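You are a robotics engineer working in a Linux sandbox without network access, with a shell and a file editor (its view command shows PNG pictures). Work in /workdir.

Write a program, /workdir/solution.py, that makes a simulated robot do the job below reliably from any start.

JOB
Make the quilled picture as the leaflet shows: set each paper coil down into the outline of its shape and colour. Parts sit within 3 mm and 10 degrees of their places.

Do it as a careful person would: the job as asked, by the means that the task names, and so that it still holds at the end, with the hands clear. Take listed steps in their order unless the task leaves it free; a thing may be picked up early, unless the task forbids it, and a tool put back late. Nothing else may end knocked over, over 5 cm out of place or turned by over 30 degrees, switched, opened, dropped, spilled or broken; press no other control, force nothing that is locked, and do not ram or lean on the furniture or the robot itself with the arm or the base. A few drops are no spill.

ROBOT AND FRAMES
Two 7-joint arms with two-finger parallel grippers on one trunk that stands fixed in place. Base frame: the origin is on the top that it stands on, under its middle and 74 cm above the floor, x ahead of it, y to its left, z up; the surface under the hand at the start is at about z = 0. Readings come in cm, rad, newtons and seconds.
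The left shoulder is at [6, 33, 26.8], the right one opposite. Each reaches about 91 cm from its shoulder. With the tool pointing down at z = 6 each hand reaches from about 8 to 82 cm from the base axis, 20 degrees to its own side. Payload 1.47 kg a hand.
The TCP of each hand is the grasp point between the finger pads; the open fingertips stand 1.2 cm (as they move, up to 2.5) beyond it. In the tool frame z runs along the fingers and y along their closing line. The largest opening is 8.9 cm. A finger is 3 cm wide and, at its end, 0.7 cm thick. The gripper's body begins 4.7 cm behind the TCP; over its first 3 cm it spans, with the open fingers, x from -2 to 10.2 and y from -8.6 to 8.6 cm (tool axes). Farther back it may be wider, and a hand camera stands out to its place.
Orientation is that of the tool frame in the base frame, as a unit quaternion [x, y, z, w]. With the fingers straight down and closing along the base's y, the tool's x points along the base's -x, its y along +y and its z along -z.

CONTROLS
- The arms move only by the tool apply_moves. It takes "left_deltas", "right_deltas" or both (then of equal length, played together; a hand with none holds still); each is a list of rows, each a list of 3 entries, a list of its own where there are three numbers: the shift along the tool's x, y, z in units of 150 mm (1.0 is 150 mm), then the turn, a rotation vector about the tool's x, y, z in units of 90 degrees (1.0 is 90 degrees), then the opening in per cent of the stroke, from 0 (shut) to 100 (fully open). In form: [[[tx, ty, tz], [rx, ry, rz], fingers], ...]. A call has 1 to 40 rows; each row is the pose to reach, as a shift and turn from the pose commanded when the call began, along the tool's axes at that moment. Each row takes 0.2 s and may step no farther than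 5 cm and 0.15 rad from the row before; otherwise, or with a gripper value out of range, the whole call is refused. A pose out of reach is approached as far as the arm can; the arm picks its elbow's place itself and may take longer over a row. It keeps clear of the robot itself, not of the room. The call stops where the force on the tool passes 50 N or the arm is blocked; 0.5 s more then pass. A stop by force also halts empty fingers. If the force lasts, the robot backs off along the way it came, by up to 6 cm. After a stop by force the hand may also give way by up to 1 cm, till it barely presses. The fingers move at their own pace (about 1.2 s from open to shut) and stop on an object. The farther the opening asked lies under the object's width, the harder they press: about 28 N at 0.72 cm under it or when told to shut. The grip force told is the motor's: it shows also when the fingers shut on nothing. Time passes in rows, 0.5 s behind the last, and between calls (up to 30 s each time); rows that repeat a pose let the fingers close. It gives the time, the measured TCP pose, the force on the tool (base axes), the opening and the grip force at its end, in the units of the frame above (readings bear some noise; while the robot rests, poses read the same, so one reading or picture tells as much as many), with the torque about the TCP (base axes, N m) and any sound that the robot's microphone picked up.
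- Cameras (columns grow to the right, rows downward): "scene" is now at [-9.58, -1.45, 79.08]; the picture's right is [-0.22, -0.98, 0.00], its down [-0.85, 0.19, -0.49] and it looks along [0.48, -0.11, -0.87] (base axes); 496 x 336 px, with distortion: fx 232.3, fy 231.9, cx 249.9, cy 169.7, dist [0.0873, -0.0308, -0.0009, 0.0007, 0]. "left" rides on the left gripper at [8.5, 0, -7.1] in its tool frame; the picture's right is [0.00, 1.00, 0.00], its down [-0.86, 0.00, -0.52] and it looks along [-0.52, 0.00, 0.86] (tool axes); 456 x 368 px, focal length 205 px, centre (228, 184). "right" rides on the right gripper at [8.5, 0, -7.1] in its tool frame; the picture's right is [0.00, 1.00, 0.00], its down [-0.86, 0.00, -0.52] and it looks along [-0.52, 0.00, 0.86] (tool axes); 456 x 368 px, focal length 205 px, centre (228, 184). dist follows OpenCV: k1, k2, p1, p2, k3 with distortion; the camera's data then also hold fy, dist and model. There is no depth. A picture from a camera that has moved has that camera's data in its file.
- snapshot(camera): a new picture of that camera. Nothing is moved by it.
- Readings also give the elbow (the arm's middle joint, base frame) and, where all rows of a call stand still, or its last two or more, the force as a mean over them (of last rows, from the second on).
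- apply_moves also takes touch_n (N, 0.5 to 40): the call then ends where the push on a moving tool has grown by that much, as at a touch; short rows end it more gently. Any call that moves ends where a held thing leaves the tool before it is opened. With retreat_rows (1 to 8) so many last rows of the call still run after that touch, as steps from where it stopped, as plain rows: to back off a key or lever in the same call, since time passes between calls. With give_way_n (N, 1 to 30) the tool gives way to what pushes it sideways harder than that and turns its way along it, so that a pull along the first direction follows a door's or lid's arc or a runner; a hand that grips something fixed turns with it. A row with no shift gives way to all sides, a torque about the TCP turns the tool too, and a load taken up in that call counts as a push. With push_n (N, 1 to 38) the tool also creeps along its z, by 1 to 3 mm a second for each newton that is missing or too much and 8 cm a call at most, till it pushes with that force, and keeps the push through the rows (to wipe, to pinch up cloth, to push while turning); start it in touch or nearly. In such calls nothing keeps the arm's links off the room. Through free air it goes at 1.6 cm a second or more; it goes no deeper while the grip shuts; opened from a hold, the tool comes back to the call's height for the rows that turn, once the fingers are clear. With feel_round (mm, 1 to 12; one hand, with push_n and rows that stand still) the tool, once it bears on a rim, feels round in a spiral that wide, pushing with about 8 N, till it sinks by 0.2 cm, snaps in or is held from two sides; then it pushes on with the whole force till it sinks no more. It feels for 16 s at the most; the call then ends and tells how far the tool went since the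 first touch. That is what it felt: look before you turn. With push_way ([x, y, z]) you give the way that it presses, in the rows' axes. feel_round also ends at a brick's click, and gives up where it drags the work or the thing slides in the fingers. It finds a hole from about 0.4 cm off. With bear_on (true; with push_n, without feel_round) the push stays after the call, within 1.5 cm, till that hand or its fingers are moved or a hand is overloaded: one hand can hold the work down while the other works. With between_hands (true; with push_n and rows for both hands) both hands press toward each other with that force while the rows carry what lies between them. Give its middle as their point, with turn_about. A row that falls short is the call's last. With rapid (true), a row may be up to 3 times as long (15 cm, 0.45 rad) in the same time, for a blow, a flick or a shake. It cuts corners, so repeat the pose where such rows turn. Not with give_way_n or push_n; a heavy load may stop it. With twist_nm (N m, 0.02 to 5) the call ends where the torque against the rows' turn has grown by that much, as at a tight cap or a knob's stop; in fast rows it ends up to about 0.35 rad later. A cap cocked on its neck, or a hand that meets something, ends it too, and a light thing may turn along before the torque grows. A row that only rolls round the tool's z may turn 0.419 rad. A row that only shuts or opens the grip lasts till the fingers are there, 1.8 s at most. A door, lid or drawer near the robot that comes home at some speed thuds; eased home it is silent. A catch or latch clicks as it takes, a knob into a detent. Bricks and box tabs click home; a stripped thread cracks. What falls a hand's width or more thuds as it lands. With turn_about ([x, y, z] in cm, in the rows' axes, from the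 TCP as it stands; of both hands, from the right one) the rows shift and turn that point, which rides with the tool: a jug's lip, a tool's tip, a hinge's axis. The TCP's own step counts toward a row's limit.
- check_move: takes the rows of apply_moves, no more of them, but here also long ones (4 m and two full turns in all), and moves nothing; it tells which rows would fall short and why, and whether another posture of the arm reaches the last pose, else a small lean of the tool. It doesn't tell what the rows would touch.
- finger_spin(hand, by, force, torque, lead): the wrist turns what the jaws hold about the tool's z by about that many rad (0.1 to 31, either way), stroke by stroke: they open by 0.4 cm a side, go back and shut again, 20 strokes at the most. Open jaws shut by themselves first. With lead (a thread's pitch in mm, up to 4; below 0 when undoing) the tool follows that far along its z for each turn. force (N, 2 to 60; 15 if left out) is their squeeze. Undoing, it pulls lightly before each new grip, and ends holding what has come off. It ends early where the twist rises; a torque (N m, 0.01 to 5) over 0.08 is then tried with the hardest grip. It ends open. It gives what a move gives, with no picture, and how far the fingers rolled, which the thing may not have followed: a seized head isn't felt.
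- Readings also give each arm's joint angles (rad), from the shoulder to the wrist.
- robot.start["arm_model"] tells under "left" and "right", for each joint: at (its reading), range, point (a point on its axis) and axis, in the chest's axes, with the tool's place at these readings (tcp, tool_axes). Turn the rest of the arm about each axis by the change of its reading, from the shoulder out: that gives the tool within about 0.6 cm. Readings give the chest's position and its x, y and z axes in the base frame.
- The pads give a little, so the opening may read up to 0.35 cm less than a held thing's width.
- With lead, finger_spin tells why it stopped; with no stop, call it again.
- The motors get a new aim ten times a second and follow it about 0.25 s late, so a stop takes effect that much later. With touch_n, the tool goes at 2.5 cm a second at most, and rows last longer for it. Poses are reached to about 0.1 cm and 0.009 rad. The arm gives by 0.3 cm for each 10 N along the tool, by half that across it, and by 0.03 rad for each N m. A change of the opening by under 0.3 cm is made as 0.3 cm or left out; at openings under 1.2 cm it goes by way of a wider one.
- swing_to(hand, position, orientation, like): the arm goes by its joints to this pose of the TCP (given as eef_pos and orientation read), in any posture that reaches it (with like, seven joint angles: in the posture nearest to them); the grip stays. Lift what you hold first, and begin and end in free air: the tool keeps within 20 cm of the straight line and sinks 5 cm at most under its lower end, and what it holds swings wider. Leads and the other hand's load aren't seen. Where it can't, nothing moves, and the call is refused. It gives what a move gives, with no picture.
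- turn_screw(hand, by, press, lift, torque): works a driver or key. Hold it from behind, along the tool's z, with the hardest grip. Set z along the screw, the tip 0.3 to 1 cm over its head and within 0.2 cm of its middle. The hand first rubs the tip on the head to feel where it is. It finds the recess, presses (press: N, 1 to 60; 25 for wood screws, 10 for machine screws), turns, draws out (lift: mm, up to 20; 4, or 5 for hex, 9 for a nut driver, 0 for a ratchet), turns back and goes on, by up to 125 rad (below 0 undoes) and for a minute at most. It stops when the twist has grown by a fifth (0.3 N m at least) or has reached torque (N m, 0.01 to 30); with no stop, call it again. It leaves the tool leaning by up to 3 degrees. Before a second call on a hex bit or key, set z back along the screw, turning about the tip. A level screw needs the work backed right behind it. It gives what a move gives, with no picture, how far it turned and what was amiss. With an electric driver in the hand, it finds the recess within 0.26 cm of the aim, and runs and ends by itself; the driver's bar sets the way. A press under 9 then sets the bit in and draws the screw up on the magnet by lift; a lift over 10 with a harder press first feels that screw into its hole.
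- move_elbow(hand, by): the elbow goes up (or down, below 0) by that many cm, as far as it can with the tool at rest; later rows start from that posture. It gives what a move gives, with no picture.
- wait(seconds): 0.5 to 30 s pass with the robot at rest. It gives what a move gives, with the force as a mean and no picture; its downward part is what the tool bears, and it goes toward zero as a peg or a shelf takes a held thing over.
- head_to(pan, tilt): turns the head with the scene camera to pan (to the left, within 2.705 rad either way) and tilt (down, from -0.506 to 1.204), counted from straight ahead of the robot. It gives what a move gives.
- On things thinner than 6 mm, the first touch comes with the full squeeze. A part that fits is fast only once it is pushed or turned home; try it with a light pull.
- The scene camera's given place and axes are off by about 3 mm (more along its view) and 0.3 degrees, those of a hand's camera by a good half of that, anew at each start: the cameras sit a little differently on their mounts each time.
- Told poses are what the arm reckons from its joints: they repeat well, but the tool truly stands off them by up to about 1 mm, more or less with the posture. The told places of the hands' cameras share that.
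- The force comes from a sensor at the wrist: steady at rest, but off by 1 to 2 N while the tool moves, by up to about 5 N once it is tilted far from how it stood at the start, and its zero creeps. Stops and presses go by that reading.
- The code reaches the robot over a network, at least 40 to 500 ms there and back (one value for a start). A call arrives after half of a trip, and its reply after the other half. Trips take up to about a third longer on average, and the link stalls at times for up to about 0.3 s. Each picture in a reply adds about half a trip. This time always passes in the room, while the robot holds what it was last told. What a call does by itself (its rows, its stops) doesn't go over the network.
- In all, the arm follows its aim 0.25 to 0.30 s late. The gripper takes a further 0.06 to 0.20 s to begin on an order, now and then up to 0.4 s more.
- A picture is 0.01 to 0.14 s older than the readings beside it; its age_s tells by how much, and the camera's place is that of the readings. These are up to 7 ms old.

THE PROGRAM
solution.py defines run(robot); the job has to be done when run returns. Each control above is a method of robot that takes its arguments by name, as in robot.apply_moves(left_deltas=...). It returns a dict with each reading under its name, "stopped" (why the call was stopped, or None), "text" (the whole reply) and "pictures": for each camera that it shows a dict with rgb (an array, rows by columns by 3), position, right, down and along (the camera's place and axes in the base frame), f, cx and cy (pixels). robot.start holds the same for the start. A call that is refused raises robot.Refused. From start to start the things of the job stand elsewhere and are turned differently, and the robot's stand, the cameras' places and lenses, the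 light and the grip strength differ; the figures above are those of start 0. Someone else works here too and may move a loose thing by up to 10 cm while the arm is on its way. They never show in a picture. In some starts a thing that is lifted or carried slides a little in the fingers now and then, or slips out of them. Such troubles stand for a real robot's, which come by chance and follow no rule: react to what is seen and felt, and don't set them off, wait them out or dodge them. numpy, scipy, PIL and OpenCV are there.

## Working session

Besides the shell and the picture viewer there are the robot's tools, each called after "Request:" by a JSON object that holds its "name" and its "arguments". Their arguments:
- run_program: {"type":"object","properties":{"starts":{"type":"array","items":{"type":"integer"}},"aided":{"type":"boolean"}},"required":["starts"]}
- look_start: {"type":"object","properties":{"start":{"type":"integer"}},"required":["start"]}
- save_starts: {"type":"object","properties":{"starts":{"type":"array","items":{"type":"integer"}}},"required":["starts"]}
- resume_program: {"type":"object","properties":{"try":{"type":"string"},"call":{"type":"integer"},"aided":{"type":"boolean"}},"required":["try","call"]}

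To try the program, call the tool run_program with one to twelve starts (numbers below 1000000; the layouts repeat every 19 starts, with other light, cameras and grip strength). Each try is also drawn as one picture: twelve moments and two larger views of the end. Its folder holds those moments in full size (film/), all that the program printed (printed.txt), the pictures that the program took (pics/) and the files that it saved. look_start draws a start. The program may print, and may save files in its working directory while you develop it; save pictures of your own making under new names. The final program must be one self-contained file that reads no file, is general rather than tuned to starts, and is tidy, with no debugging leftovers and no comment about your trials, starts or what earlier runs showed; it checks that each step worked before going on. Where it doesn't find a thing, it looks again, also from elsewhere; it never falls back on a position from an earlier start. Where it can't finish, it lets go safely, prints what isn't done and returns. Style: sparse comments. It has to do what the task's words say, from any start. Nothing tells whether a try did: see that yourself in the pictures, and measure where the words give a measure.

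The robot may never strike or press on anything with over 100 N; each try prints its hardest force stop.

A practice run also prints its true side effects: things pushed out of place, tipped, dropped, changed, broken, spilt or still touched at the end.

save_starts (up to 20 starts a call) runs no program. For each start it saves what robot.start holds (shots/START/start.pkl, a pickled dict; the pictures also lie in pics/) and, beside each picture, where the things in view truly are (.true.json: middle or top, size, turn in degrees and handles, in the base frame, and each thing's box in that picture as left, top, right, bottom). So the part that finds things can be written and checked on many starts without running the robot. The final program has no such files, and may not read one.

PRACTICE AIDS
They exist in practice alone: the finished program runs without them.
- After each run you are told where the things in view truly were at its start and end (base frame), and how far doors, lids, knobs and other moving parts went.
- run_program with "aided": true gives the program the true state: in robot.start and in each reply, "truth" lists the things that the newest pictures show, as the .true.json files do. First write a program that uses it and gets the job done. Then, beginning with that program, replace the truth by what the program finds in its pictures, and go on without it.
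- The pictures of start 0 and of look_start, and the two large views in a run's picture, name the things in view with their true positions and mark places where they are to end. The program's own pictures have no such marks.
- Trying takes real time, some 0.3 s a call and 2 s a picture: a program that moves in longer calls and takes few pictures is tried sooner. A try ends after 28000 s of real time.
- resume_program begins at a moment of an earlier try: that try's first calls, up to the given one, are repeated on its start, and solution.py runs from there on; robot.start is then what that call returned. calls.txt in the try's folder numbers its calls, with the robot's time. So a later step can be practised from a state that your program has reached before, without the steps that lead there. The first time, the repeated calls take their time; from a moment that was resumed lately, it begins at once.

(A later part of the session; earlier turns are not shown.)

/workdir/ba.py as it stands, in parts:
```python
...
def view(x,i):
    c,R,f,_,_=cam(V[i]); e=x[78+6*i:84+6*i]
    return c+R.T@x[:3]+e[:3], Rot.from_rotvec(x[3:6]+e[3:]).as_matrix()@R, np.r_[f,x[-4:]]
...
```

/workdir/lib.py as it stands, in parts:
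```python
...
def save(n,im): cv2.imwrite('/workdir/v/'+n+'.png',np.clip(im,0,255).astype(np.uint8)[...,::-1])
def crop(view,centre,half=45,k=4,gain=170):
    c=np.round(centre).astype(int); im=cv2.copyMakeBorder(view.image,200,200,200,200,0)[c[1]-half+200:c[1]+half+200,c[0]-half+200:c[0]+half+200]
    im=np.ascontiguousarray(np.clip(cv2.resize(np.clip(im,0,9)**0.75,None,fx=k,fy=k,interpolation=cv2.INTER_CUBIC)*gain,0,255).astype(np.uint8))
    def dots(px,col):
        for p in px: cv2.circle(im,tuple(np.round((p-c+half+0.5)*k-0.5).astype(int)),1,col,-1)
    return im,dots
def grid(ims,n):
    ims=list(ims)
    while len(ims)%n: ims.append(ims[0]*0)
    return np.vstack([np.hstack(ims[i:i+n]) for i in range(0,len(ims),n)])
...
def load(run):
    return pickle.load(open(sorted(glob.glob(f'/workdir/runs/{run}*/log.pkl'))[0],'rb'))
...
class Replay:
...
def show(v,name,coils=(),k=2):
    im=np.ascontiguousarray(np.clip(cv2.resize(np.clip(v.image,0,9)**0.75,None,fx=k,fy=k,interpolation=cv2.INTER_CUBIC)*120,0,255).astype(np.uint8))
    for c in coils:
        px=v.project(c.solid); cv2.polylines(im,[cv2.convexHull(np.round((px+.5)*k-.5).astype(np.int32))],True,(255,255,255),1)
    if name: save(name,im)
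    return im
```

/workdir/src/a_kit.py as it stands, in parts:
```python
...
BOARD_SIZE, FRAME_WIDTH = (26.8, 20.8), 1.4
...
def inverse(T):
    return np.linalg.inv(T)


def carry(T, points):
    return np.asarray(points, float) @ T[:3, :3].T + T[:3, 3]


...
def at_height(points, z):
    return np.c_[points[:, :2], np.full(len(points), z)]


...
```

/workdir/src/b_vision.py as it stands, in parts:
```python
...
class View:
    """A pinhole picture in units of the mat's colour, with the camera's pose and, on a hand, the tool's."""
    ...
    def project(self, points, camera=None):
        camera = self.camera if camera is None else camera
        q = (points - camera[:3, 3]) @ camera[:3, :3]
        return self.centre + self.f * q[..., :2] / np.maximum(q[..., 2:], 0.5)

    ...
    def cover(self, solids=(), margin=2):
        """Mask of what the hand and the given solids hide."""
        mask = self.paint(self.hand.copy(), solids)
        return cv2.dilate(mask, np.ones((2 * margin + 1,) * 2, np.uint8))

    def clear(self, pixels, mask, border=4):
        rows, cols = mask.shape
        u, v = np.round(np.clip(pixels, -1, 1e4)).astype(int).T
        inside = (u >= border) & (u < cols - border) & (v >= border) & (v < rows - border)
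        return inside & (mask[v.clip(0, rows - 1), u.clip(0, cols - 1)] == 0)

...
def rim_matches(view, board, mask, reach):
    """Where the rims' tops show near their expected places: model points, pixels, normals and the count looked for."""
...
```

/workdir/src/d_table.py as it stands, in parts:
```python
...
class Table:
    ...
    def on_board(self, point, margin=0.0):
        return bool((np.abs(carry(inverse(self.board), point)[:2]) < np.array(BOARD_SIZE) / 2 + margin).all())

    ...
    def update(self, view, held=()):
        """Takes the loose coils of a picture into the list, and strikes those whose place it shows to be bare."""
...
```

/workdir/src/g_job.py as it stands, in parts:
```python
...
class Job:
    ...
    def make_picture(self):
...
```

Request:
{"name": "run_program", "arguments": {"starts": [12,0,16,4,1,6], "aided": true}}

```text
start 12: the program ran to its end; ended at 2146 s after 1629 calls; force stops 0; side effects: none; picture: runs/011_start12/film.png
truly, at the start (base frame, cm): framed quilling board middle [30.7, 9.2, 1.6], turned -177.0 degrees; brown round coil middle [34.0, 41.1, 1.3], turned -94.0 degrees; orange petal coil middle [26.7, -26.7, 1.3], turned 113.0 degrees; yellow petal coil middle [39.7, 25.2, 1.3], turned -118.0 degrees; orange petal coil middle [40.8, 33.8, 1.3], turned 107.0 degrees; yellow petal coil middle [27.1, 26.7, 1.3], turned -96.0 degrees; orange petal coil middle [33.5, -19.5, 1.3], turned 89.0 degrees; yellow petal coil middle [33.5, -26.7, 1.3], turned -82.0 degrees; orange petal coil middle [40.3, -6.5, 1.3], turned 90.0 degrees; yellow petal coil middle [26.8, -12.3, 1.3], turned -88.0 degrees; green leaf coil middle [32.7, 24.0, 1.3], turned -161.0 degrees; green leaf coil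 middle [20.4, 34.0, 1.3], turned -71.0 degrees; purple oval coil middle [40.3, -19.6, 1.3], turned 68.0 degrees; blue wing coil middle [16.6, -29.9, 1.3], turned -93.0 degrees; blue wing coil middle [36.1, -13.3, 1.3], turned -15.0 degrees; pink wing coil middle [34.0, 33.9, 1.3], turned -104.0 degrees
truly, at the end (base frame, cm): framed quilling board middle [30.7, 9.2, 1.6], turned -177.0 degrees; brown round coil middle [35.6, 7.4, 2.9], turned -131.0 degrees; orange petal coil middle [32.0, 5.7, 2.9], turned -154.0 degrees; yellow petal coil middle [34.2, 3.6, 2.9], turned -109.0 degrees; orange petal coil middle [39.2, 9.2, 2.9], turned 26.0 degrees; yellow petal coil middle [31.9, 8.8, 2.9], turned 161.0 degrees; orange petal coil middle [37.4, 3.9, 2.9], turned -64.0 degrees; yellow petal coil middle [36.9, 11.2, 2.9], turned 70.0 degrees; orange petal coil middle [33.9, 11.0, 2.9], turned 115.0 degrees; yellow petal coil middle [39.4, 6.2, 2.9], turned -20.0 degrees; green leaf coil middle [32.0, 15.9, 2.9], turned -161.0 degrees; green leaf coil middle [38.0, 16.2, 2.9], turned 168.0 degrees; purple oval coil middle [24.3, 4.9, 2.9], turned 78.0 degrees; blue wing coil middle [21.4, 4.0, 2.9], turned -163.0 degrees; blue wing coil middle [26.7, 2.8, 2.9], turned -39.0 degrees; pink wing coil middle [26.9, 6.1, 2.9], turned 26.0 degrees
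Not done, these outlines are still empty: red, red
{'EXAMINE': 1, 'MISS': 2, 'NOT SEATED': 1, 'SLID': 4, 'set_down': 59, '] swing': 10} sim 2146s cpu 175s calls 1630

start 0: the program ran to its end; ended at 1932 s after 1297 calls; force stops 0; side effects: none; picture: runs/011_start0/film.png
truly, at the start (base frame, cm): framed quilling board middle [34.5, -6.1, 1.6], turned -92.0 degrees; brown round coil middle [38.9, 27.7, 1.3], turned -95.0 degrees; orange petal coil middle [30.1, -39.9, 1.3], turned 112.0 degrees; yellow petal coil middle [42.7, 12.4, 1.3], turned 93.0 degrees; orange petal coil middle [45.5, 20.3, 1.3], turned 106.0 degrees; yellow petal coil middle [31.7, 13.5, 1.3], turned -97.0 degrees; orange petal coil middle [37.1, -32.9, 1.3], turned 88.0 degrees; yellow petal coil middle [36.9, -40.1, 1.3], turned -83.0 degrees; orange petal coil middle [48.3, -9.8, 1.3], turned -118.0 degrees; yellow petal coil middle [46.8, -23.5, 1.3], turned 6.0 degrees; green leaf coil middle [38.4, 13.3, 1.3], turned 77.0 degrees; green leaf coil middle [25.1, 20.9, 1.3], turned -73.0 degrees; purple oval coil middle [43.9, -33.1, 1.3], turned 67.0 degrees; blue wing coil middle [22.4, -30.5, 1.3], turned -99.0 degrees; blue wing coil middle [34.8, -23.5, 1.3], turned -176.0 degrees; pink wing coil middle [38.7, 20.5, 1.3], turned -105.0 degrees
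truly, at the end (base frame, cm): framed quilling board middle [34.5, -6.1, 1.6], turned -92.0 degrees; brown round coil middle [36.7, -1.3, 2.9], turned -127.0 degrees; orange petal coil middle [35.2, 2.5, 2.9], turned 111.0 degrees; yellow petal coil middle [38.3, 2.3, 2.9], turned 66.0 degrees; orange petal coil middle [40.4, 0.1, 2.9], turned 21.0 degrees; yellow petal coil middle [35.0, -4.9, 2.9], turned -114.0 degrees; orange petal coil middle [32.9, -2.7, 2.9], turned -159.0 degrees; yellow petal coil middle [40.2, -3.0, 2.9], turned -24.0 degrees; orange petal coil middle [38.1, -5.1, 2.9], turned -68.0 degrees; yellow petal coil middle [33.0, 0.3, 2.9], turned 157.0 degrees; green leaf coil middle [28.2, 1.8, 2.9], turned 73.0 degrees; green leaf coil middle [27.9, -4.2, 2.9], turned -76.0 degrees; purple oval coil middle [38.3, -12.7, 2.9], turned 162.0 degrees; blue wing coil middle [40.7, -26.0, 1.3], turned 31.0 degrees; blue wing coil middle [39.0, -15.8, 2.9], turned -79.0 degrees; pink wing coil middle [36.0, -14.4, 2.9], turned -145.0 degrees
Not done, these outlines are still empty: blue
{'MISS': 4, 'NOT SEATED': 1, 'SLID': 2, 'set_down': 44, '] swing': 7} sim 1932s cpu 122s calls 1298

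start 16: the program ran to its end; ended at 2387 s after 1889 calls; force stops 0; side effects: none; picture: runs/011_start16/film.png
truly, at the start (base frame, cm): framed quilling board middle [29.5, -4.0, 1.6], turned -90.0 degrees; brown round coil middle [32.9, 29.9, 1.3], turned -93.0 degrees; orange petal coil middle [26.1, -37.9, 1.3], turned 114.0 degrees; yellow petal coil middle [39.7, 15.5, 1.3], turned -70.0 degrees; orange petal coil middle [39.7, 22.7, 1.3], turned 107.0 degrees; yellow petal coil middle [26.3, 17.9, 1.3], turned -81.0 degrees; orange petal coil middle [32.9, -30.7, 1.3], turned 90.0 degrees; yellow petal coil middle [32.9, -37.9, 1.3], turned -81.0 degrees; orange petal coil middle [43.5, -5.8, 1.3], turned 93.0 degrees; yellow petal coil middle [25.7, -21.5, 1.3], turned -1.0 degrees; green leaf coil middle [31.5, 14.8, 1.3], turned 144.0 degrees; green leaf coil middle [19.3, 22.7, 1.3], turned -71.0 degrees; purple oval coil middle [39.7, -30.7, 1.3], turned 68.0 degrees; blue wing coil middle [21.8, -26.0, 1.3], turned 114.0 degrees; blue wing coil middle [32.9, -23.5, 1.3], turned 109.0 degrees; pink wing coil middle [32.9, 22.7, 1.3], turned -104.0 degrees
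truly, at the end (base frame, cm): framed quilling board middle [29.5, -4.0, 1.6], turned -90.0 degrees; brown round coil middle [31.6, 0.8, 2.9], turned 179.0 degrees; orange petal coil middle [33.1, -2.9, 2.9], turned -68.0 degrees; yellow petal coil middle [27.8, 2.3, 2.9], turned 157.0 degrees; orange petal coil middle [29.9, 4.5, 2.9], turned 112.0 degrees; yellow petal coil middle [29.9, -2.8, 2.9], turned -113.0 degrees; orange petal coil middle [27.8, -0.7, 2.9], turned -157.0 degrees; yellow petal coil middle [35.2, -0.7, 2.9], turned -22.0 degrees; orange petal coil middle [35.3, 2.4, 2.9], turned 22.0 degrees; yellow petal coil middle [33.0, 4.5, 2.9], turned 68.0 degrees; green leaf coil middle [22.9, -2.3, 2.9], turned 105.0 degrees; green leaf coil middle [22.9, 3.7, 2.9], turned -105.0 degrees; purple oval coil middle [33.5, -10.6, 2.9], turned 165.0 degrees; blue wing coil middle [21.8, -26.0, 1.3], turned 114.0 degrees; blue wing coil middle [34.9, -23.6, 1.3], turned 30.0 degrees; pink wing coil middle [32.9, 22.7, 1.3], turned -104.0 degrees
[1564 1987s] STOP apply_moves stopped in row 5 (right hand): the held thing left the tool; the commanded pose is now the measured one
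Not done, these outlines are still empty: yellow, blue, blue, pink, pink
{'EXAMINE': 8, 'LOST': 1, 'SLID': 1, 'set_down': 69, '] swing': 11} sim 2387s cpu 228s calls 1890

start 4: the program ran to its end; ended at 1750 s after 1158 calls; force stops 0; side effects: none; picture: runs/011_start4/film.png
truly, at the start (base frame, cm): framed quilling board middle [29.9, 5.7, 1.6], turned -91.0 degrees; brown round coil middle [33.9, 39.5, 1.3], turned -94.0 degrees; orange petal coil middle [25.9, -28.2, 1.3], turned 113.0 degrees; yellow petal coil middle [38.8, 24.3, 1.3], turned -116.0 degrees; orange petal coil middle [40.6, 32.2, 1.3], turned 106.0 degrees; yellow petal coil middle [28.0, 26.7, 1.3], turned 43.0 degrees; orange petal coil middle [32.9, -21.1, 1.3], turned 89.0 degrees; yellow petal coil middle [32.7, -28.3, 1.3], turned -82.0 degrees; orange petal coil middle [26.7, -15.5, 1.3], turned 125.0 degrees; yellow petal coil middle [43.8, 6.3, 1.3], turned 101.0 degrees; green leaf coil middle [43.8, 13.8, 1.3], turned 102.0 degrees; green leaf coil middle [20.2, 32.5, 1.3], turned -72.0 degrees; purple oval coil middle [39.7, -21.2, 1.3], turned 67.0 degrees; blue wing coil middle [18.0, -26.3, 1.3], turned 66.0 degrees; blue wing coil middle [33.4, -15.6, 1.3], turned -62.0 degrees; pink wing coil middle [33.8, 32.3, 1.3], turned -105.0 degrees
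truly, at the end (base frame, cm): framed quilling board middle [29.9, 5.7, 1.6], turned -91.0 degrees; brown round coil middle [32.0, 10.4, 2.9], turned -105.0 degrees; orange petal coil middle [33.5, 6.7, 2.9], turned -69.0 degrees; yellow petal coil middle [30.4, 6.7, 2.9], turned -114.0 degrees; orange petal coil middle [35.8, 11.8, 2.9], turned 21.0 degrees; yellow petal coil middle [33.6, 14.0, 2.9], turned 67.0 degrees; orange petal coil middle [30.5, 14.2, 2.9], turned 112.0 degrees; yellow petal coil middle [35.6, 8.8, 2.9], turned -24.0 degrees; orange petal coil middle [28.3, 9.0, 2.9], turned -159.0 degrees; yellow petal coil middle [28.4, 12.0, 2.9], turned 157.0 degrees; green leaf coil middle [23.4, 13.4, 2.9], turned 74.0 degrees; green leaf coil middle [23.3, 7.4, 2.9], turned -76.0 degrees; purple oval coil middle [33.9, -1.0, 2.9], turned 163.0 degrees; blue wing coil middle [36.0, 1.3, 2.9], turned 46.0 degrees; blue wing coil middle [34.4, -4.0, 2.9], turned -78.0 degrees; pink wing coil middle [31.5, -2.6, 2.9], turned -143.0 degrees
[295 490s] STOP apply_moves stopped in row 9 (right hand): the arm was blocked (forearm on something outside); the commanded pose is now the measured one
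[298 494s] STOP apply_moves stopped in row 4 (right hand): the arm was blocked (forearm on something outside); the commanded pose is now the measured one
[1096 1643s] STOP apply_moves stopped in row 11 (right hand): the arm was blocked; the commanded pose is now the measured one
[1098 1646s] STOP apply_moves stopped in row 4 (right hand): the arm was blocked (forearm on something outside); the commanded pose is now the measured one
[1100 1649s] STOP apply_moves stopped in row 5 (right hand): the arm was blocked (forearm on something outside); the commanded pose is now the measured one
Not done, these outlines are still empty: yellow, blue, pink
{'SEARCH': 1, 'EXAMINE': 2, 'MISS': 1, 'NOT SEATED': 2, 'SHORT': 5, 'set_down': 36, '] swing': 17, 'PRESS': 1} sim 1750s cpu 106s calls 1159

start 1: the program ran to its end; ended at 2142 s after 1640 calls; force stops 0; side effects: none; picture: runs/011_start1/film.png
truly, at the start (base frame, cm): framed quilling board middle [35.4, 7.0, 1.6], turned -90.0 degrees; brown round coil middle [39.0, 40.9, 1.3], turned -94.0 degrees; orange petal coil middle [31.7, -26.8, 1.3], turned 113.0 degrees; yellow petal coil middle [49.4, 20.1, 1.3], turned 114.0 degrees; orange petal coil middle [45.8, 33.6, 1.3], turned 107.0 degrees; yellow petal coil middle [32.1, 26.6, 1.3], turned -96.0 degrees; orange petal coil middle [38.5, -19.7, 1.3], turned 89.0 degrees; yellow petal coil middle [38.5, -26.9, 1.3], turned -82.0 degrees; orange petal coil middle [45.4, -12.6, 1.3], turned 68.0 degrees; yellow petal coil middle [31.8, -12.4, 1.3], turned -88.0 degrees; green leaf coil middle [38.9, 26.5, 1.3], turned 78.0 degrees; green leaf coil middle [25.4, 33.8, 1.3], turned -71.0 degrees; purple oval coil middle [45.3, -19.8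, 1.3], turned 68.0 degrees; blue wing coil middle [13.4, -23.6, 0.8], turned 24.0 degrees; blue wing coil middle [37.2, -14.4, 1.3], turned -60.0 degrees; pink wing coil middle [39.0, 33.7, 1.3], turned -104.0 degrees
truly, at the end (base frame, cm): framed quilling board middle [35.4, 7.0, 1.6], turned -91.0 degrees; brown round coil middle [37.5, 11.9, 3.3], turned 179.0 degrees; orange petal coil middle [33.7, 10.3, 2.9], turned -158.0 degrees; yellow petal coil middle [39.0, 15.5, 2.9], turned 67.0 degrees; orange petal coil middle [41.1, 13.3, 2.9], turned 22.0 degrees; yellow petal coil middle [33.8, 13.3, 2.9], turned 158.0 degrees; orange petal coil middle [39.0, 8.1, 2.9], turned -68.0 degrees; yellow petal coil middle [41.1, 10.3, 2.9], turned -23.0 degrees; orange petal coil middle [36.0, 15.5, 2.9], turned 112.0 degrees; yellow petal coil middle [35.9, 8.2, 2.9], turned -113.0 degrees; green leaf coil middle [28.9, 14.7, 2.9], turned 74.0 degrees; green leaf coil middle [28.8, 8.8, 2.9], turned -76.0 degrees; purple oval coil middle [39.3, 0.4, 2.9], turned 165.0 degrees; blue wing coil middle [41.5, 2.7, 2.9], turned 44.0 degrees; blue wing coil middle [39.9, -2.6, 2.9], turned -78.0 degrees; pink wing coil middle [37.0, -1.3, 2.9], turned -143.0 degrees
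[36 56s] STOP apply_moves stopped in row 18 (left hand): the held thing left the tool; the commanded pose is now the measured one
Not done, these outlines are still empty: brown, yellow, red
{'SEARCH': 20, 'EXAMINE': 26, 'LOST': 1, 'MISS': 6, 'NOT SEATED': 1, 'SLID': 3, 'set_down': 43, '] swing': 31} sim 2142s cpu 173s calls 1641

start 6: the program ran to its end; ended at 1607 s after 858 calls; force stops 0; side effects: none; picture: runs/011_start6/film.png
truly, at the start (base frame, cm): framed quilling board middle [34.5, 1.0, 1.6], turned -90.0 degrees; brown round coil middle [37.9, 34.9, 1.3], turned -93.0 degrees; orange petal coil middle [31.1, -32.9, 1.3], turned 114.0 degrees; yellow petal coil middle [44.7, 20.5, 1.3], turned -70.0 degrees; orange petal coil middle [44.7, 27.7, 1.3], turned 107.0 degrees; yellow petal coil middle [31.1, 20.5, 1.3], turned -95.0 degrees; orange petal coil middle [37.9, -25.7, 1.3], turned 90.0 degrees; yellow petal coil middle [37.9, -32.9, 1.3], turned -81.0 degrees; orange petal coil middle [46.8, -20.6, 1.3], turned -152.0 degrees; yellow petal coil middle [31.1, -18.5, 1.3], turned -87.0 degrees; green leaf coil middle [40.2, 21.3, 1.3], turned 91.0 degrees; green leaf coil middle [24.3, 27.7, 1.3], turned -71.0 degrees; purple oval coil middle [44.7, -25.7, 1.3], turned 68.0 degrees; blue wing coil middle [8.1, -17.2, 0.8], turned -87.0 degrees; blue wing coil middle [36.5, -20.3, 1.3], turned -31.0 degrees; pink wing coil middle [37.9, 27.7, 1.3], turned -104.0 degrees
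truly, at the end (base frame, cm): framed quilling board middle [34.5, 1.0, 1.6], turned -90.0 degrees; brown round coil middle [36.5, 5.8, 2.9], turned -103.0 degrees; orange petal coil middle [32.8, 4.2, 2.9], turned -158.0 degrees; yellow petal coil middle [37.9, 9.5, 2.9], turned 68.0 degrees; orange petal coil middle [40.2, 7.3, 2.9], turned 23.0 degrees; yellow petal coil middle [32.8, 7.3, 2.9], turned 157.0 degrees; orange petal coil middle [34.9, 9.5, 2.9], turned 112.0 degrees; yellow petal coil middle [40.2, 4.3, 2.9], turned -23.0 degrees; orange petal coil middle [38.0, 2.1, 2.9], turned -67.0 degrees; yellow petal coil middle [34.9, 2.1, 2.9], turned -112.0 degrees; green leaf coil middle [27.9, 8.7, 2.9], turned 75.0 degrees; green leaf coil middle [27.9, 2.6, 2.9], turned 105.0 degrees; purple oval coil middle [38.5, -5.6, 2.9], turned 164.0 degrees; blue wing coil middle [39.3, -8.6, 2.9], turned -77.0 degrees; blue wing coil middle [40.6, -3.3, 2.9], turned 48.0 degrees; pink wing coil middle [37.4, -3.1, 2.9], turned 113.0 degrees
Not done, these outlines are still empty: orange, red
{'SEARCH': 6, 'EXAMINE': 16, 'MISS': 4, 'NOT SEATED': 1, 'NO GRASP': 7, 'SLID': 4, 'set_down': 10, '] swing': 40} sim 1607s cpu 94s calls 859
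```

```bash
cd /workdir; grep -v swing runs/011_start0/trace.txt | cut -c1-190 | sed -n '4,200p' | grep -v "insert True" | head -60
```

```text
[34 59s] grip True left brown at [38.83 27.65  1.3 ] tilt 0 sc 0.89 cost 0.0 lean 0 turn 99 w 2.28/2.28 F 18.2 exact True d [-0.08 -0.01  0.45  0.01  0.   -0.01]
[46 79s] grip True left orange at [45.16 21.32  1.3 ] tilt 0 sc 0.92 cost 0.0 lean 0 turn 122 w 2.00/1.99 F 18.3 exact True d [-0.01 -0.01  0.32  0.   -0.03  0.13]
[59 102s] grip True right orange at [ 37.25 -31.88   1.3 ] tilt 0 sc 0.88 cost 0.0 lean 0 turn -94 w 2.00/1.99 F 18.4 exact True d [ 0.19  0.03  0.72 -0.    0.01  0.08]
[73 124s] grip True right orange at [ 29.78 -38.94   1.3 ] tilt 0 sc 0.89 cost 0.0 lean 0 turn -54 w 2.00/1.99 F 17.0 exact True d [-0.61 -0.03 -0.05  0.    0.02 -0.06]
[87 147s] grip True right orange at [ 48.05 -10.82   1.3 ] tilt 0 sc 0.91 cost 6.4 lean 0 turn -145 w 2.00/1.99 F 18.5 exact True d [ 0.17 -0.12 -0.77 -0.   -0.   -0.15]
[99 168s] grip True right yellow at [ 37.16 -41.19   1.3 ] tilt 0 sc 0.88 cost 0.6 lean 0 turn -67 w 2.00/1.99 F 18.2 exact True d [0.34 0.01 0.42 0.   0.   0.03]
[112 192s] grip True left yellow at [42.68 13.42  1.3 ] tilt 0 sc 0.88 cost 0.6 lean 0 turn 120 w 2.00/1.99 F 17.8 exact True d [ 2.07 -0.03  0.07 -0.    0.01  0.02]
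[116 201s] insert False yellow dz 0.34 at [38.81  3.55] MISS
[119 204s] displacement yellow [0.45 0.  ] 0.43 SLID
[124 215s] set_down left [45.35 13.3   7.78] lean 0
[129 221s] grip True left yellow at [44.96 13.08  1.3 ] tilt 0 sc 0.81 cost 0.6 lean 0 turn 56 w 2.00/1.99 F 17.8 exact True d [ 1.06 -0.17 -0.45 -0.   -0.06 -0.12]
[133 229s] insert False yellow dz 0.23 at [38.76  3.59] MISS
[136 232s] displacement yellow [0.45 0.  ] 0.37 SLID
[141 243s] set_down left [45.39 13.38  7.78] lean 1
[146 249s] grip True left yellow at [45.01 13.07  1.3 ] tilt 0 sc 0.81 cost 0.6 lean 0 turn 56 w 2.00/1.99 F 18.0 exact True d [ 0.31 -0.29 -0.38  0.    0.   -0.07]
[151 258s] displacement yellow [-0.05  0.  ] 0.41
[151 258s] seated NOT SEATED
[157 271s] set_down left [45.44 13.34  7.79] lean 0
[162 277s] grip True left yellow at [44.95 13.04  1.3 ] tilt 0 sc 0.84 cost 0.6 lean 0 turn 58 w 2.00/1.99 F 17.5 exact True d [ 1.08 -0.04 -0.45 -0.   -0.03 -0.06]
[174 295s] grip True left yellow at [31.51 12.4   1.3 ] tilt 0 sc 0.87 cost 0.6 lean 0 turn 123 w 2.00/1.99 F 17.5 exact True d [-1.01  0.16 -0.08  0.    0.03 -0.16]
[187 318s] grip True right yellow at [ 48.02 -23.58   1.3 ] tilt 0 sc 0.85 cost 15.0 lean 0 turn -99 w 4.20/4.20 F 18.0 exact True d [-0.2   0.79 -0.33 -0.04 -0.    0.16]
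[192 329s] set_down right [ 41.87 -26.51   7.79] lean 0
[197 337s] grip True right yellow at [ 42.73 -25.96   1.3 ] tilt 0 sc 0.87 cost 0.6 lean 0 turn 19 w 2.00/1.99 F 18.5 exact True d [ 0.41 -0.27 -0.48 -0.   -0.05 -0.08]
[210 363s] grip True left green at [38.42 13.28  1.3 ] tilt 0 sc 0.96 cost 0.0 lean 0 turn 108 w 1.80/1.81 F 17.6 exact True d [-0.2   0.01 -0.3   0.   -0.   -0.03]
[226 386s] grip True left green at [25.03 20.93  1.3 ] tilt 0 sc 0.92 cost 0.0 lean 0 turn -40 w 1.80/1.81 F 18.2 exact True d [-0.22  0.06 -0.01  0.    0.05 -0.06]
[230 395s] insert False green dz 0.34 at [27.93 -4.17] MISS
[244 418s] grip True right purple at [ 44.03 -33.12   1.3 ] tilt 0 sc 0.95 cost 0.0 lean 0 turn -113 w 1.28/1.27 F 15.4 exact True d [-0.04  0.05 -0.54  0.   -0.03  0.05]
[260 442s] grip True right pink at [ 30.32 -32.31   1.3 ] tilt 0 sc 0.95 cost 0.0 lean 0 turn -75 w 1.60/1.60 F 17.8 exact True d [-0.06  0.01  0.02  0.   -0.04  0.28]
[272 461s] grip True right blue at [ 34.28 -23.61   1.3 ] tilt 0 sc 0.89 cost 0.0 lean 0 turn -14 w 2.10/2.07 F 18.2 exact True d [-0.33 -0.02  0.03  0.    0.05 -0.08]
[276 471s] insert False blue dz 0.28 at [ 39.15 -16.51] MISS
[290 494s] grip True left pink at [38.53 20.1   1.3 ] tilt 0 sc 0.96 cost 0.6 lean 0 turn 98 w 1.60/1.60 F 17.9 exact True d [ 0.36 -0.01  0.2   0.    0.01 -0.07]
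[305 518s] grip True right blue at [ 22.29 -31.14   1.3 ] tilt 0 sc 0.93 cost 10.6 lean 14 turn -6 w 3.27/3.25 F 17.9 exact False d [-0.39  0.91  0.98 -0.2   0.02  0.13]
[310 529s] set_down right [ 30.59 -26.48   7.81] lean 12
[317 538s] grip True right blue at [ 29.19 -27.02   1.3 ] tilt 0 sc 0.94 cost 0.6 lean 0 turn -117 w 2.10/2.07 F 17.3 exact True d [-0.03  0.11 -0.57 -0.   -0.05 -0.  ]
[336 568s] set_down right [ 41.64 -25.52   7.79] lean 0
[341 574s] grip True right blue at [ 41.19 -25.79   1.3 ] tilt 0 sc 0.94 cost 0.6 lean 0 turn 17 w 2.10/2.07 F 17.7 exact True d [ 0.51  0.12  0.2  -0.    0.    0.17]
[360 601s] set_down right [ 41.62 -25.56   7.83] lean 0
[365 608s] grip True right blue at [ 41.3  -25.78   1.3 ] tilt 0 sc 0.95 cost 0.6 lean 0 turn 18 w 2.10/2.07 F 17.6 exact True d [ 0.63 -0.02  0.84 -0.    0.02  0.02]
[384 635s] set_down right [ 41.56 -25.59   7.84] lean 0
[389 641s] grip True right blue at [ 41.22 -25.8    1.3 ] tilt 0 sc 0.94 cost 0.6 lean 0 turn 18 w 2.10/2.07 F 17.9 exact True d [-0.27 -0.    0.62  0.   -0.04  0.18]
[408 668s] set_down right [ 41.76 -25.51   7.8 ] lean 0
[413 675s] grip True right blue at [ 41.21 -25.79   1.3 ] tilt 0 sc 0.94 cost 0.6 lean 0 turn 19 w 2.10/2.07 F 17.4 exact True d [ 0.43  0.05 -0.47  0.   -0.03  0.01]
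[432 702s] set_down right [ 41.65 -25.58   7.81] lean 0
[437 708s] grip True right blue at [ 41.3 -25.8   1.3] tilt 0 sc 0.93 cost 0.6 lean 0 turn 18 w 2.10/2.07 F 17.1 exact True d [-0.02  0.04  0.27 -0.    0.02  0.12]
[456 735s] set_down right [ 41.64 -25.54   7.76] lean 1
[461 741s] grip True right blue at [ 41.25 -25.77   1.3 ] tilt 0 sc 0.95 cost 0.6 lean 0 turn 18 w 2.10/2.07 F 17.7 exact True d [ 0.13 -0.05 -0.4  -0.    0.    0.05]
[480 768s] set_down right [ 41.73 -25.49   7.85] lean 0
[485 774s] grip True right blue at [ 41.28 -25.71   1.3 ] tilt 0 sc 0.95 cost 0.6 lean 0 turn 18 w 2.10/2.07 F 18.3 exact True d [-0.15  0.03  0.24  0.   -0.05  0.08]
[504 801s] set_down right [ 41.78 -25.46   7.85] lean 0
[509 808s] grip True right blue at [ 41.25 -25.74   1.3 ] tilt 0 sc 0.95 cost 0.6 lean 0 turn 18 w 2.10/2.07 F 18.0 exact True d [ 0.38  0.12  0.78  0.   -0.03  0.17]
[528 835s] set_down right [ 41.6  -25.56   7.77] lean 0
[533 841s] grip True right blue at [ 41.26 -25.79   1.3 ] tilt 0 sc 0.96 cost 0.6 lean 0 turn 18 w 2.10/2.07 F 16.5 exact True d [ 0.47  0.02  0.73  0.   -0.06  0.09]
[552 868s] set_down right [ 41.7  -25.48   7.8 ] lean 0
[557 875s] grip True right blue at [ 41.26 -25.81   1.3 ] tilt 0 sc 0.94 cost 0.6 lean 0 turn 18 w 2.10/2.07 F 17.6 exact True d [ 0.35  0.04 -0.23 -0.    0.01  0.15]
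[576 902s] set_down right [ 41.65 -25.6    7.83] lean 0
[581 908s] grip True right blue at [ 41.26 -25.83   1.3 ] tilt 0 sc 0.95 cost 0.6 lean 0 turn 18 w 2.10/2.07 F 17.7 exact True d [ 0.07 -0.    0.49 -0.    0.    0.03]
[600 935s] set_down right [ 41.63 -25.53   7.86] lean 0
[605 941s] grip True right blue at [ 41.19 -25.77   1.3 ] tilt 0 sc 0.95 cost 0.6 lean 0 turn 22 w 2.10/2.07 F 18.8 exact True d [ 0.74 -0.02 -0.05  0.   -0.05  0.09]
[624 968s] set_down right [ 41.64 -25.58   7.84] lean 0
[629 974s] grip True right blue at [ 41.26 -25.81   1.3 ] tilt 0 sc 0.93 cost 0.6 lean 0 turn 19 w 2.10/2.07 F 17.2 exact True d [ 0.51  0.02  0.14  0.   -0.07  0.05]
```

```bash
cd /workdir && cat > t32.py <<'EOF'
from lib import *
run,stop=sys.argv[1],int(sys.argv[2])
rec=[]
_fb=fit_board
def fit_board(view,guess,solids=(),reaches=(5,2.5,1.5)):
    r=_fb(view,guess,solids,reaches); rec.append((R.k,view,guess,solids,r)); return r
import lib; lib.fit_board=fit_board
L=load(run); R=Replay(L,stop); j=Job(R)
try: j.make_picture()
except End as e: print(e,R.k)
for k,v,g,s,(b,a) in rec:
    if j.table.on_board(v.tool[:3,3]) and v.tool[2,3]<8.5:
        m=rim_matches(v,b,v.cover(s,3),1.5); print(k,f'z{v.tool[2,3]:.1f} agree {a:.2f} found {len(m[0])}/{m[3]}',end=' | ')
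k,v,g,s,(b,a)=rec[-2]; im=show(v,None); m=rim_matches(v,b,v.cover(s,3),1.5)
for p in m[1]: cv2.circle(im,tuple(np.round((p+.5)*2-.5).astype(int)),1,(0,255,0),-1)
im[cv2.resize(v.cover(s,3),None,fx=2,fy=2)>0]//=2
save('a',im); pickle.dump(rec[-2],open('/tmp/rec.pkl','wb'))
EOF
python3 t32.py 011_start0 320
```

```text
stop 320
36 z7.7 agree 0.76 found 292/292 | 39 z5.3 agree 0.80 found 239/239 | 48 z7.7 agree 0.67 found 129/129 | 51 z5.4 agree 0.80 found 57/57 | 61 z7.7 agree 0.73 found 489/509 | 64 z5.3 agree 0.76 found 396/397 | 75 z7.6 agree 0.76 found 301/301 | 78 z5.4 agree 0.78 found 257/258 | 89 z8.2 agree 0.81 found 277/277 | 92 z5.8 agree 0.82 found 231/231 | 101 z7.8 agree 0.66 found 219/219 | 104 z5.4 agree 0.80 found 163/163 | 114 z7.8 agree 0.84 found 59/60 | 131 z7.8 agree 0.81 found 53/54 | 148 z7.7 agree 0.79 found 57/57 | 151 z5.5 agree 0.91 found 32/32 | 164 z7.7 agree 0.85 found 59/59 | 167 z5.5 agree 0.91 found 35/35 | 176 z7.7 agree 0.70 found 251/256 | 179 z5.4 agree 0.83 found 184/186 | 199 z7.8 agree 0.90 found 140/140 | 202 z5.4 agree 0.97 found 119/119 | 212 z7.8 agree 0.77 found 44/48 | 215 z5.4 agree 0.00 found 20/20 | 215 z5.4 agree 0.00 found 20/20 | 228 z7.8 agree 0.90 found 126/126 | 233 z7.8 agree 0.86 found 126/127 | 236 z5.4 agree 0.94 found 71/71 | 246 z7.8 agree 0.64 found 131/131 | 249 z5.4 agree 0.76 found 66/66 | 262 z7.9 agree 0.79 found 170/170 | 265 z5.4 agree 0.90 found 150/150 | 274 z7.8 agree 0.86 found 141/141 | 279 z7.8 agree 0.87 found 141/141 | 282 z5.4 agree 0.93 found 124/125 | 292 z7.8 agree 0.75 found 102/102 | 295 z5.4 agree 0.63 found 56/67 | 319 z7.8 agree 0.00 found 12/12 | 319 z7.8 agree 0.00 found 11/11 | 
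```

View /workdir/v/a.png

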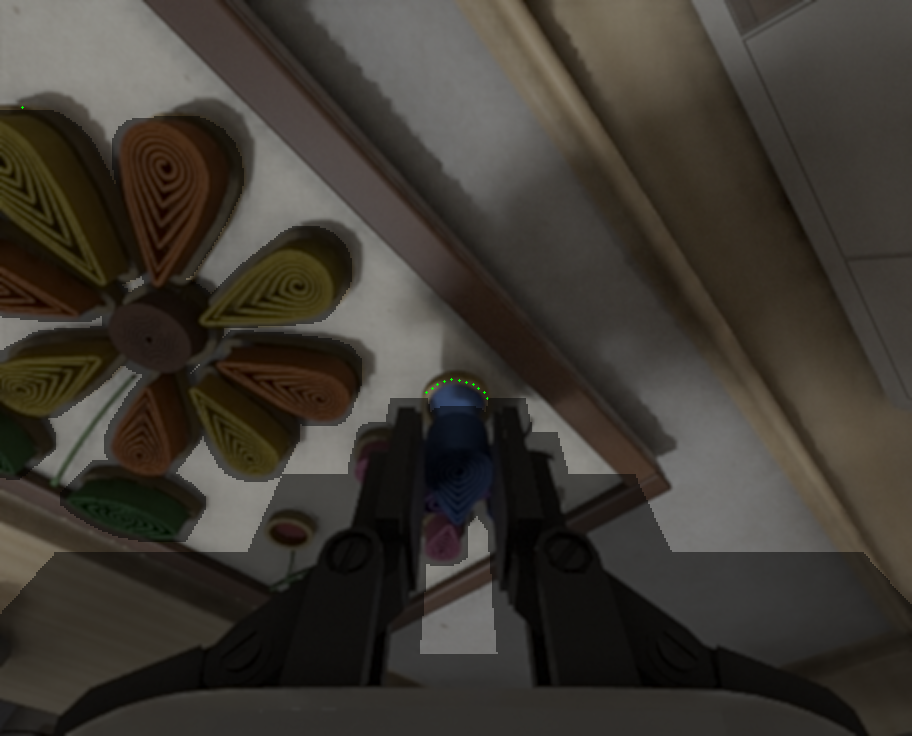

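```bash
cd /workdir && cat > t33.py <<'EOF'
from lib import *
import lib
def collect(run,stop=None):
    rec=[]; _fb=lib.fit_board
    def fb(view,guess,solids=(),reaches=(5,2.5,1.5)):
        r=_fb(view,guess,solids,reaches); h=[h for h in j.hands if h.hold]
        if j.table.tray is not None and j.table.on_board(view.tool[:3,3]) and (not rec or rec[-1]['k']!=R.k): 
            v=copy.copy(view); v.fits={}; v.raw=v.raw.astype(np.uint8); v.white=np.median(view.raw/np.maximum(view.image,1e-6),axis=(0,1)); v.image=None
            rec.append(dict(k=R.k,run=run,view=v,guess=guess,fit=r,filled=set(j.table.filled),loose=[c.solid for c in j.table.coils],hold=(h[0].hold.colour,h[0].hold.pose) if h else None))
        return r
    lib.fit_board=fb
    L=load(run); R=Replay(L,stop); j=Job(R)
    try: j.make_picture()
    except End as e: print(run,e,R.k,len(rec))
    lib.fit_board=_fb
    return rec
if __name__=='__main__':
    rec=[]
    for run,stop in (('011_start0',330),('011_start12',420),('011_start16',420),('011_start4',420),('011_start1',30),('011_start6',400)): rec+=collect(run,stop)
    pickle.dump([dict(r,view=r['view'].__dict__) for r in rec],open('hover.pkl','wb'))
EOF
python3 t33.py; cat >> lib.py <<'EOF'
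def hovers():
    out=[]
    for r in pickle.load(open('/workdir/hover.pkl','rb')):
        v=View.__new__(View); v.__dict__.update(r['view']); v.raw=v.raw.astype(np.float32); v.image=v.raw/np.float32(v.white); out.append(dict(r,view=v))
    return out
EOF
cat > t34.py <<'EOF'
from lib import *
H=hovers(); ims=[]
for r in [H[0],H[2],H[60],H[62],H[120],H[121]]:
    v=r['view']; b=r['fit'][0]; eye=carry(inverse(b),v.camera[:3,3]); x,y=np.array(BOARD_SIZE)/2-FRAME_WIDTH
    pts=np.array([(sx*x,t) for sx in (1,-1) for t in np.linspace(-y,y,30)]+[(t,sy*y) for sy in (1,-1) for t in np.linspace(-x,x,40)])
    px=v.project(carry(b,at_height(pts,2.1))); ok=v.clear(px,v.hand,30); k=np.argmin(np.linalg.norm(pts-eye[:2],axis=1)+100*~ok)
    im,dots=crop(v,px[k],45,5,110); dots(px,(0,255,0)); dots(v.project(carry(b,at_height(pts,2.7))),(255,0,0))
    o=pts+1.4*np.array([(sx,0) for sx in (1,-1) for t in range(30)]+[(0,sy) for sy in (1,-1) for t in range(40)]); dots(v.project(carry(b,at_height(o,2.7))),(0,0,255))
    ims.append(im); print(r['run'],r['k'],eye,pts[k])
save('a',grid(ims,3))
EOF
python3 t34.py
```

```text
011_start0 stop 330 50
011_start12 stop 420 91
011_start16 stop 420 88
011_start4 stop 420 73
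011_start1 stop 30 8
011_start6 stop 400 63
011_start0 4 [-0.854 -8.608 16.693] [-0.923 -9.   ]
011_start0 8 [ 1.266  8.74  16.752] [1.538 9.   ]
011_start12 38 [ 1.75   7.289 16.771] [1.538 9.   ]
011_start12 48 [-3.141 10.321 12.541] [-3.385  9.   ]
011_start12 349 [-2.396 12.516 15.051] [-2.154  9.   ]
011_start12 351 [-2.421 12.467 15.031] [-2.154  9.   ]
```

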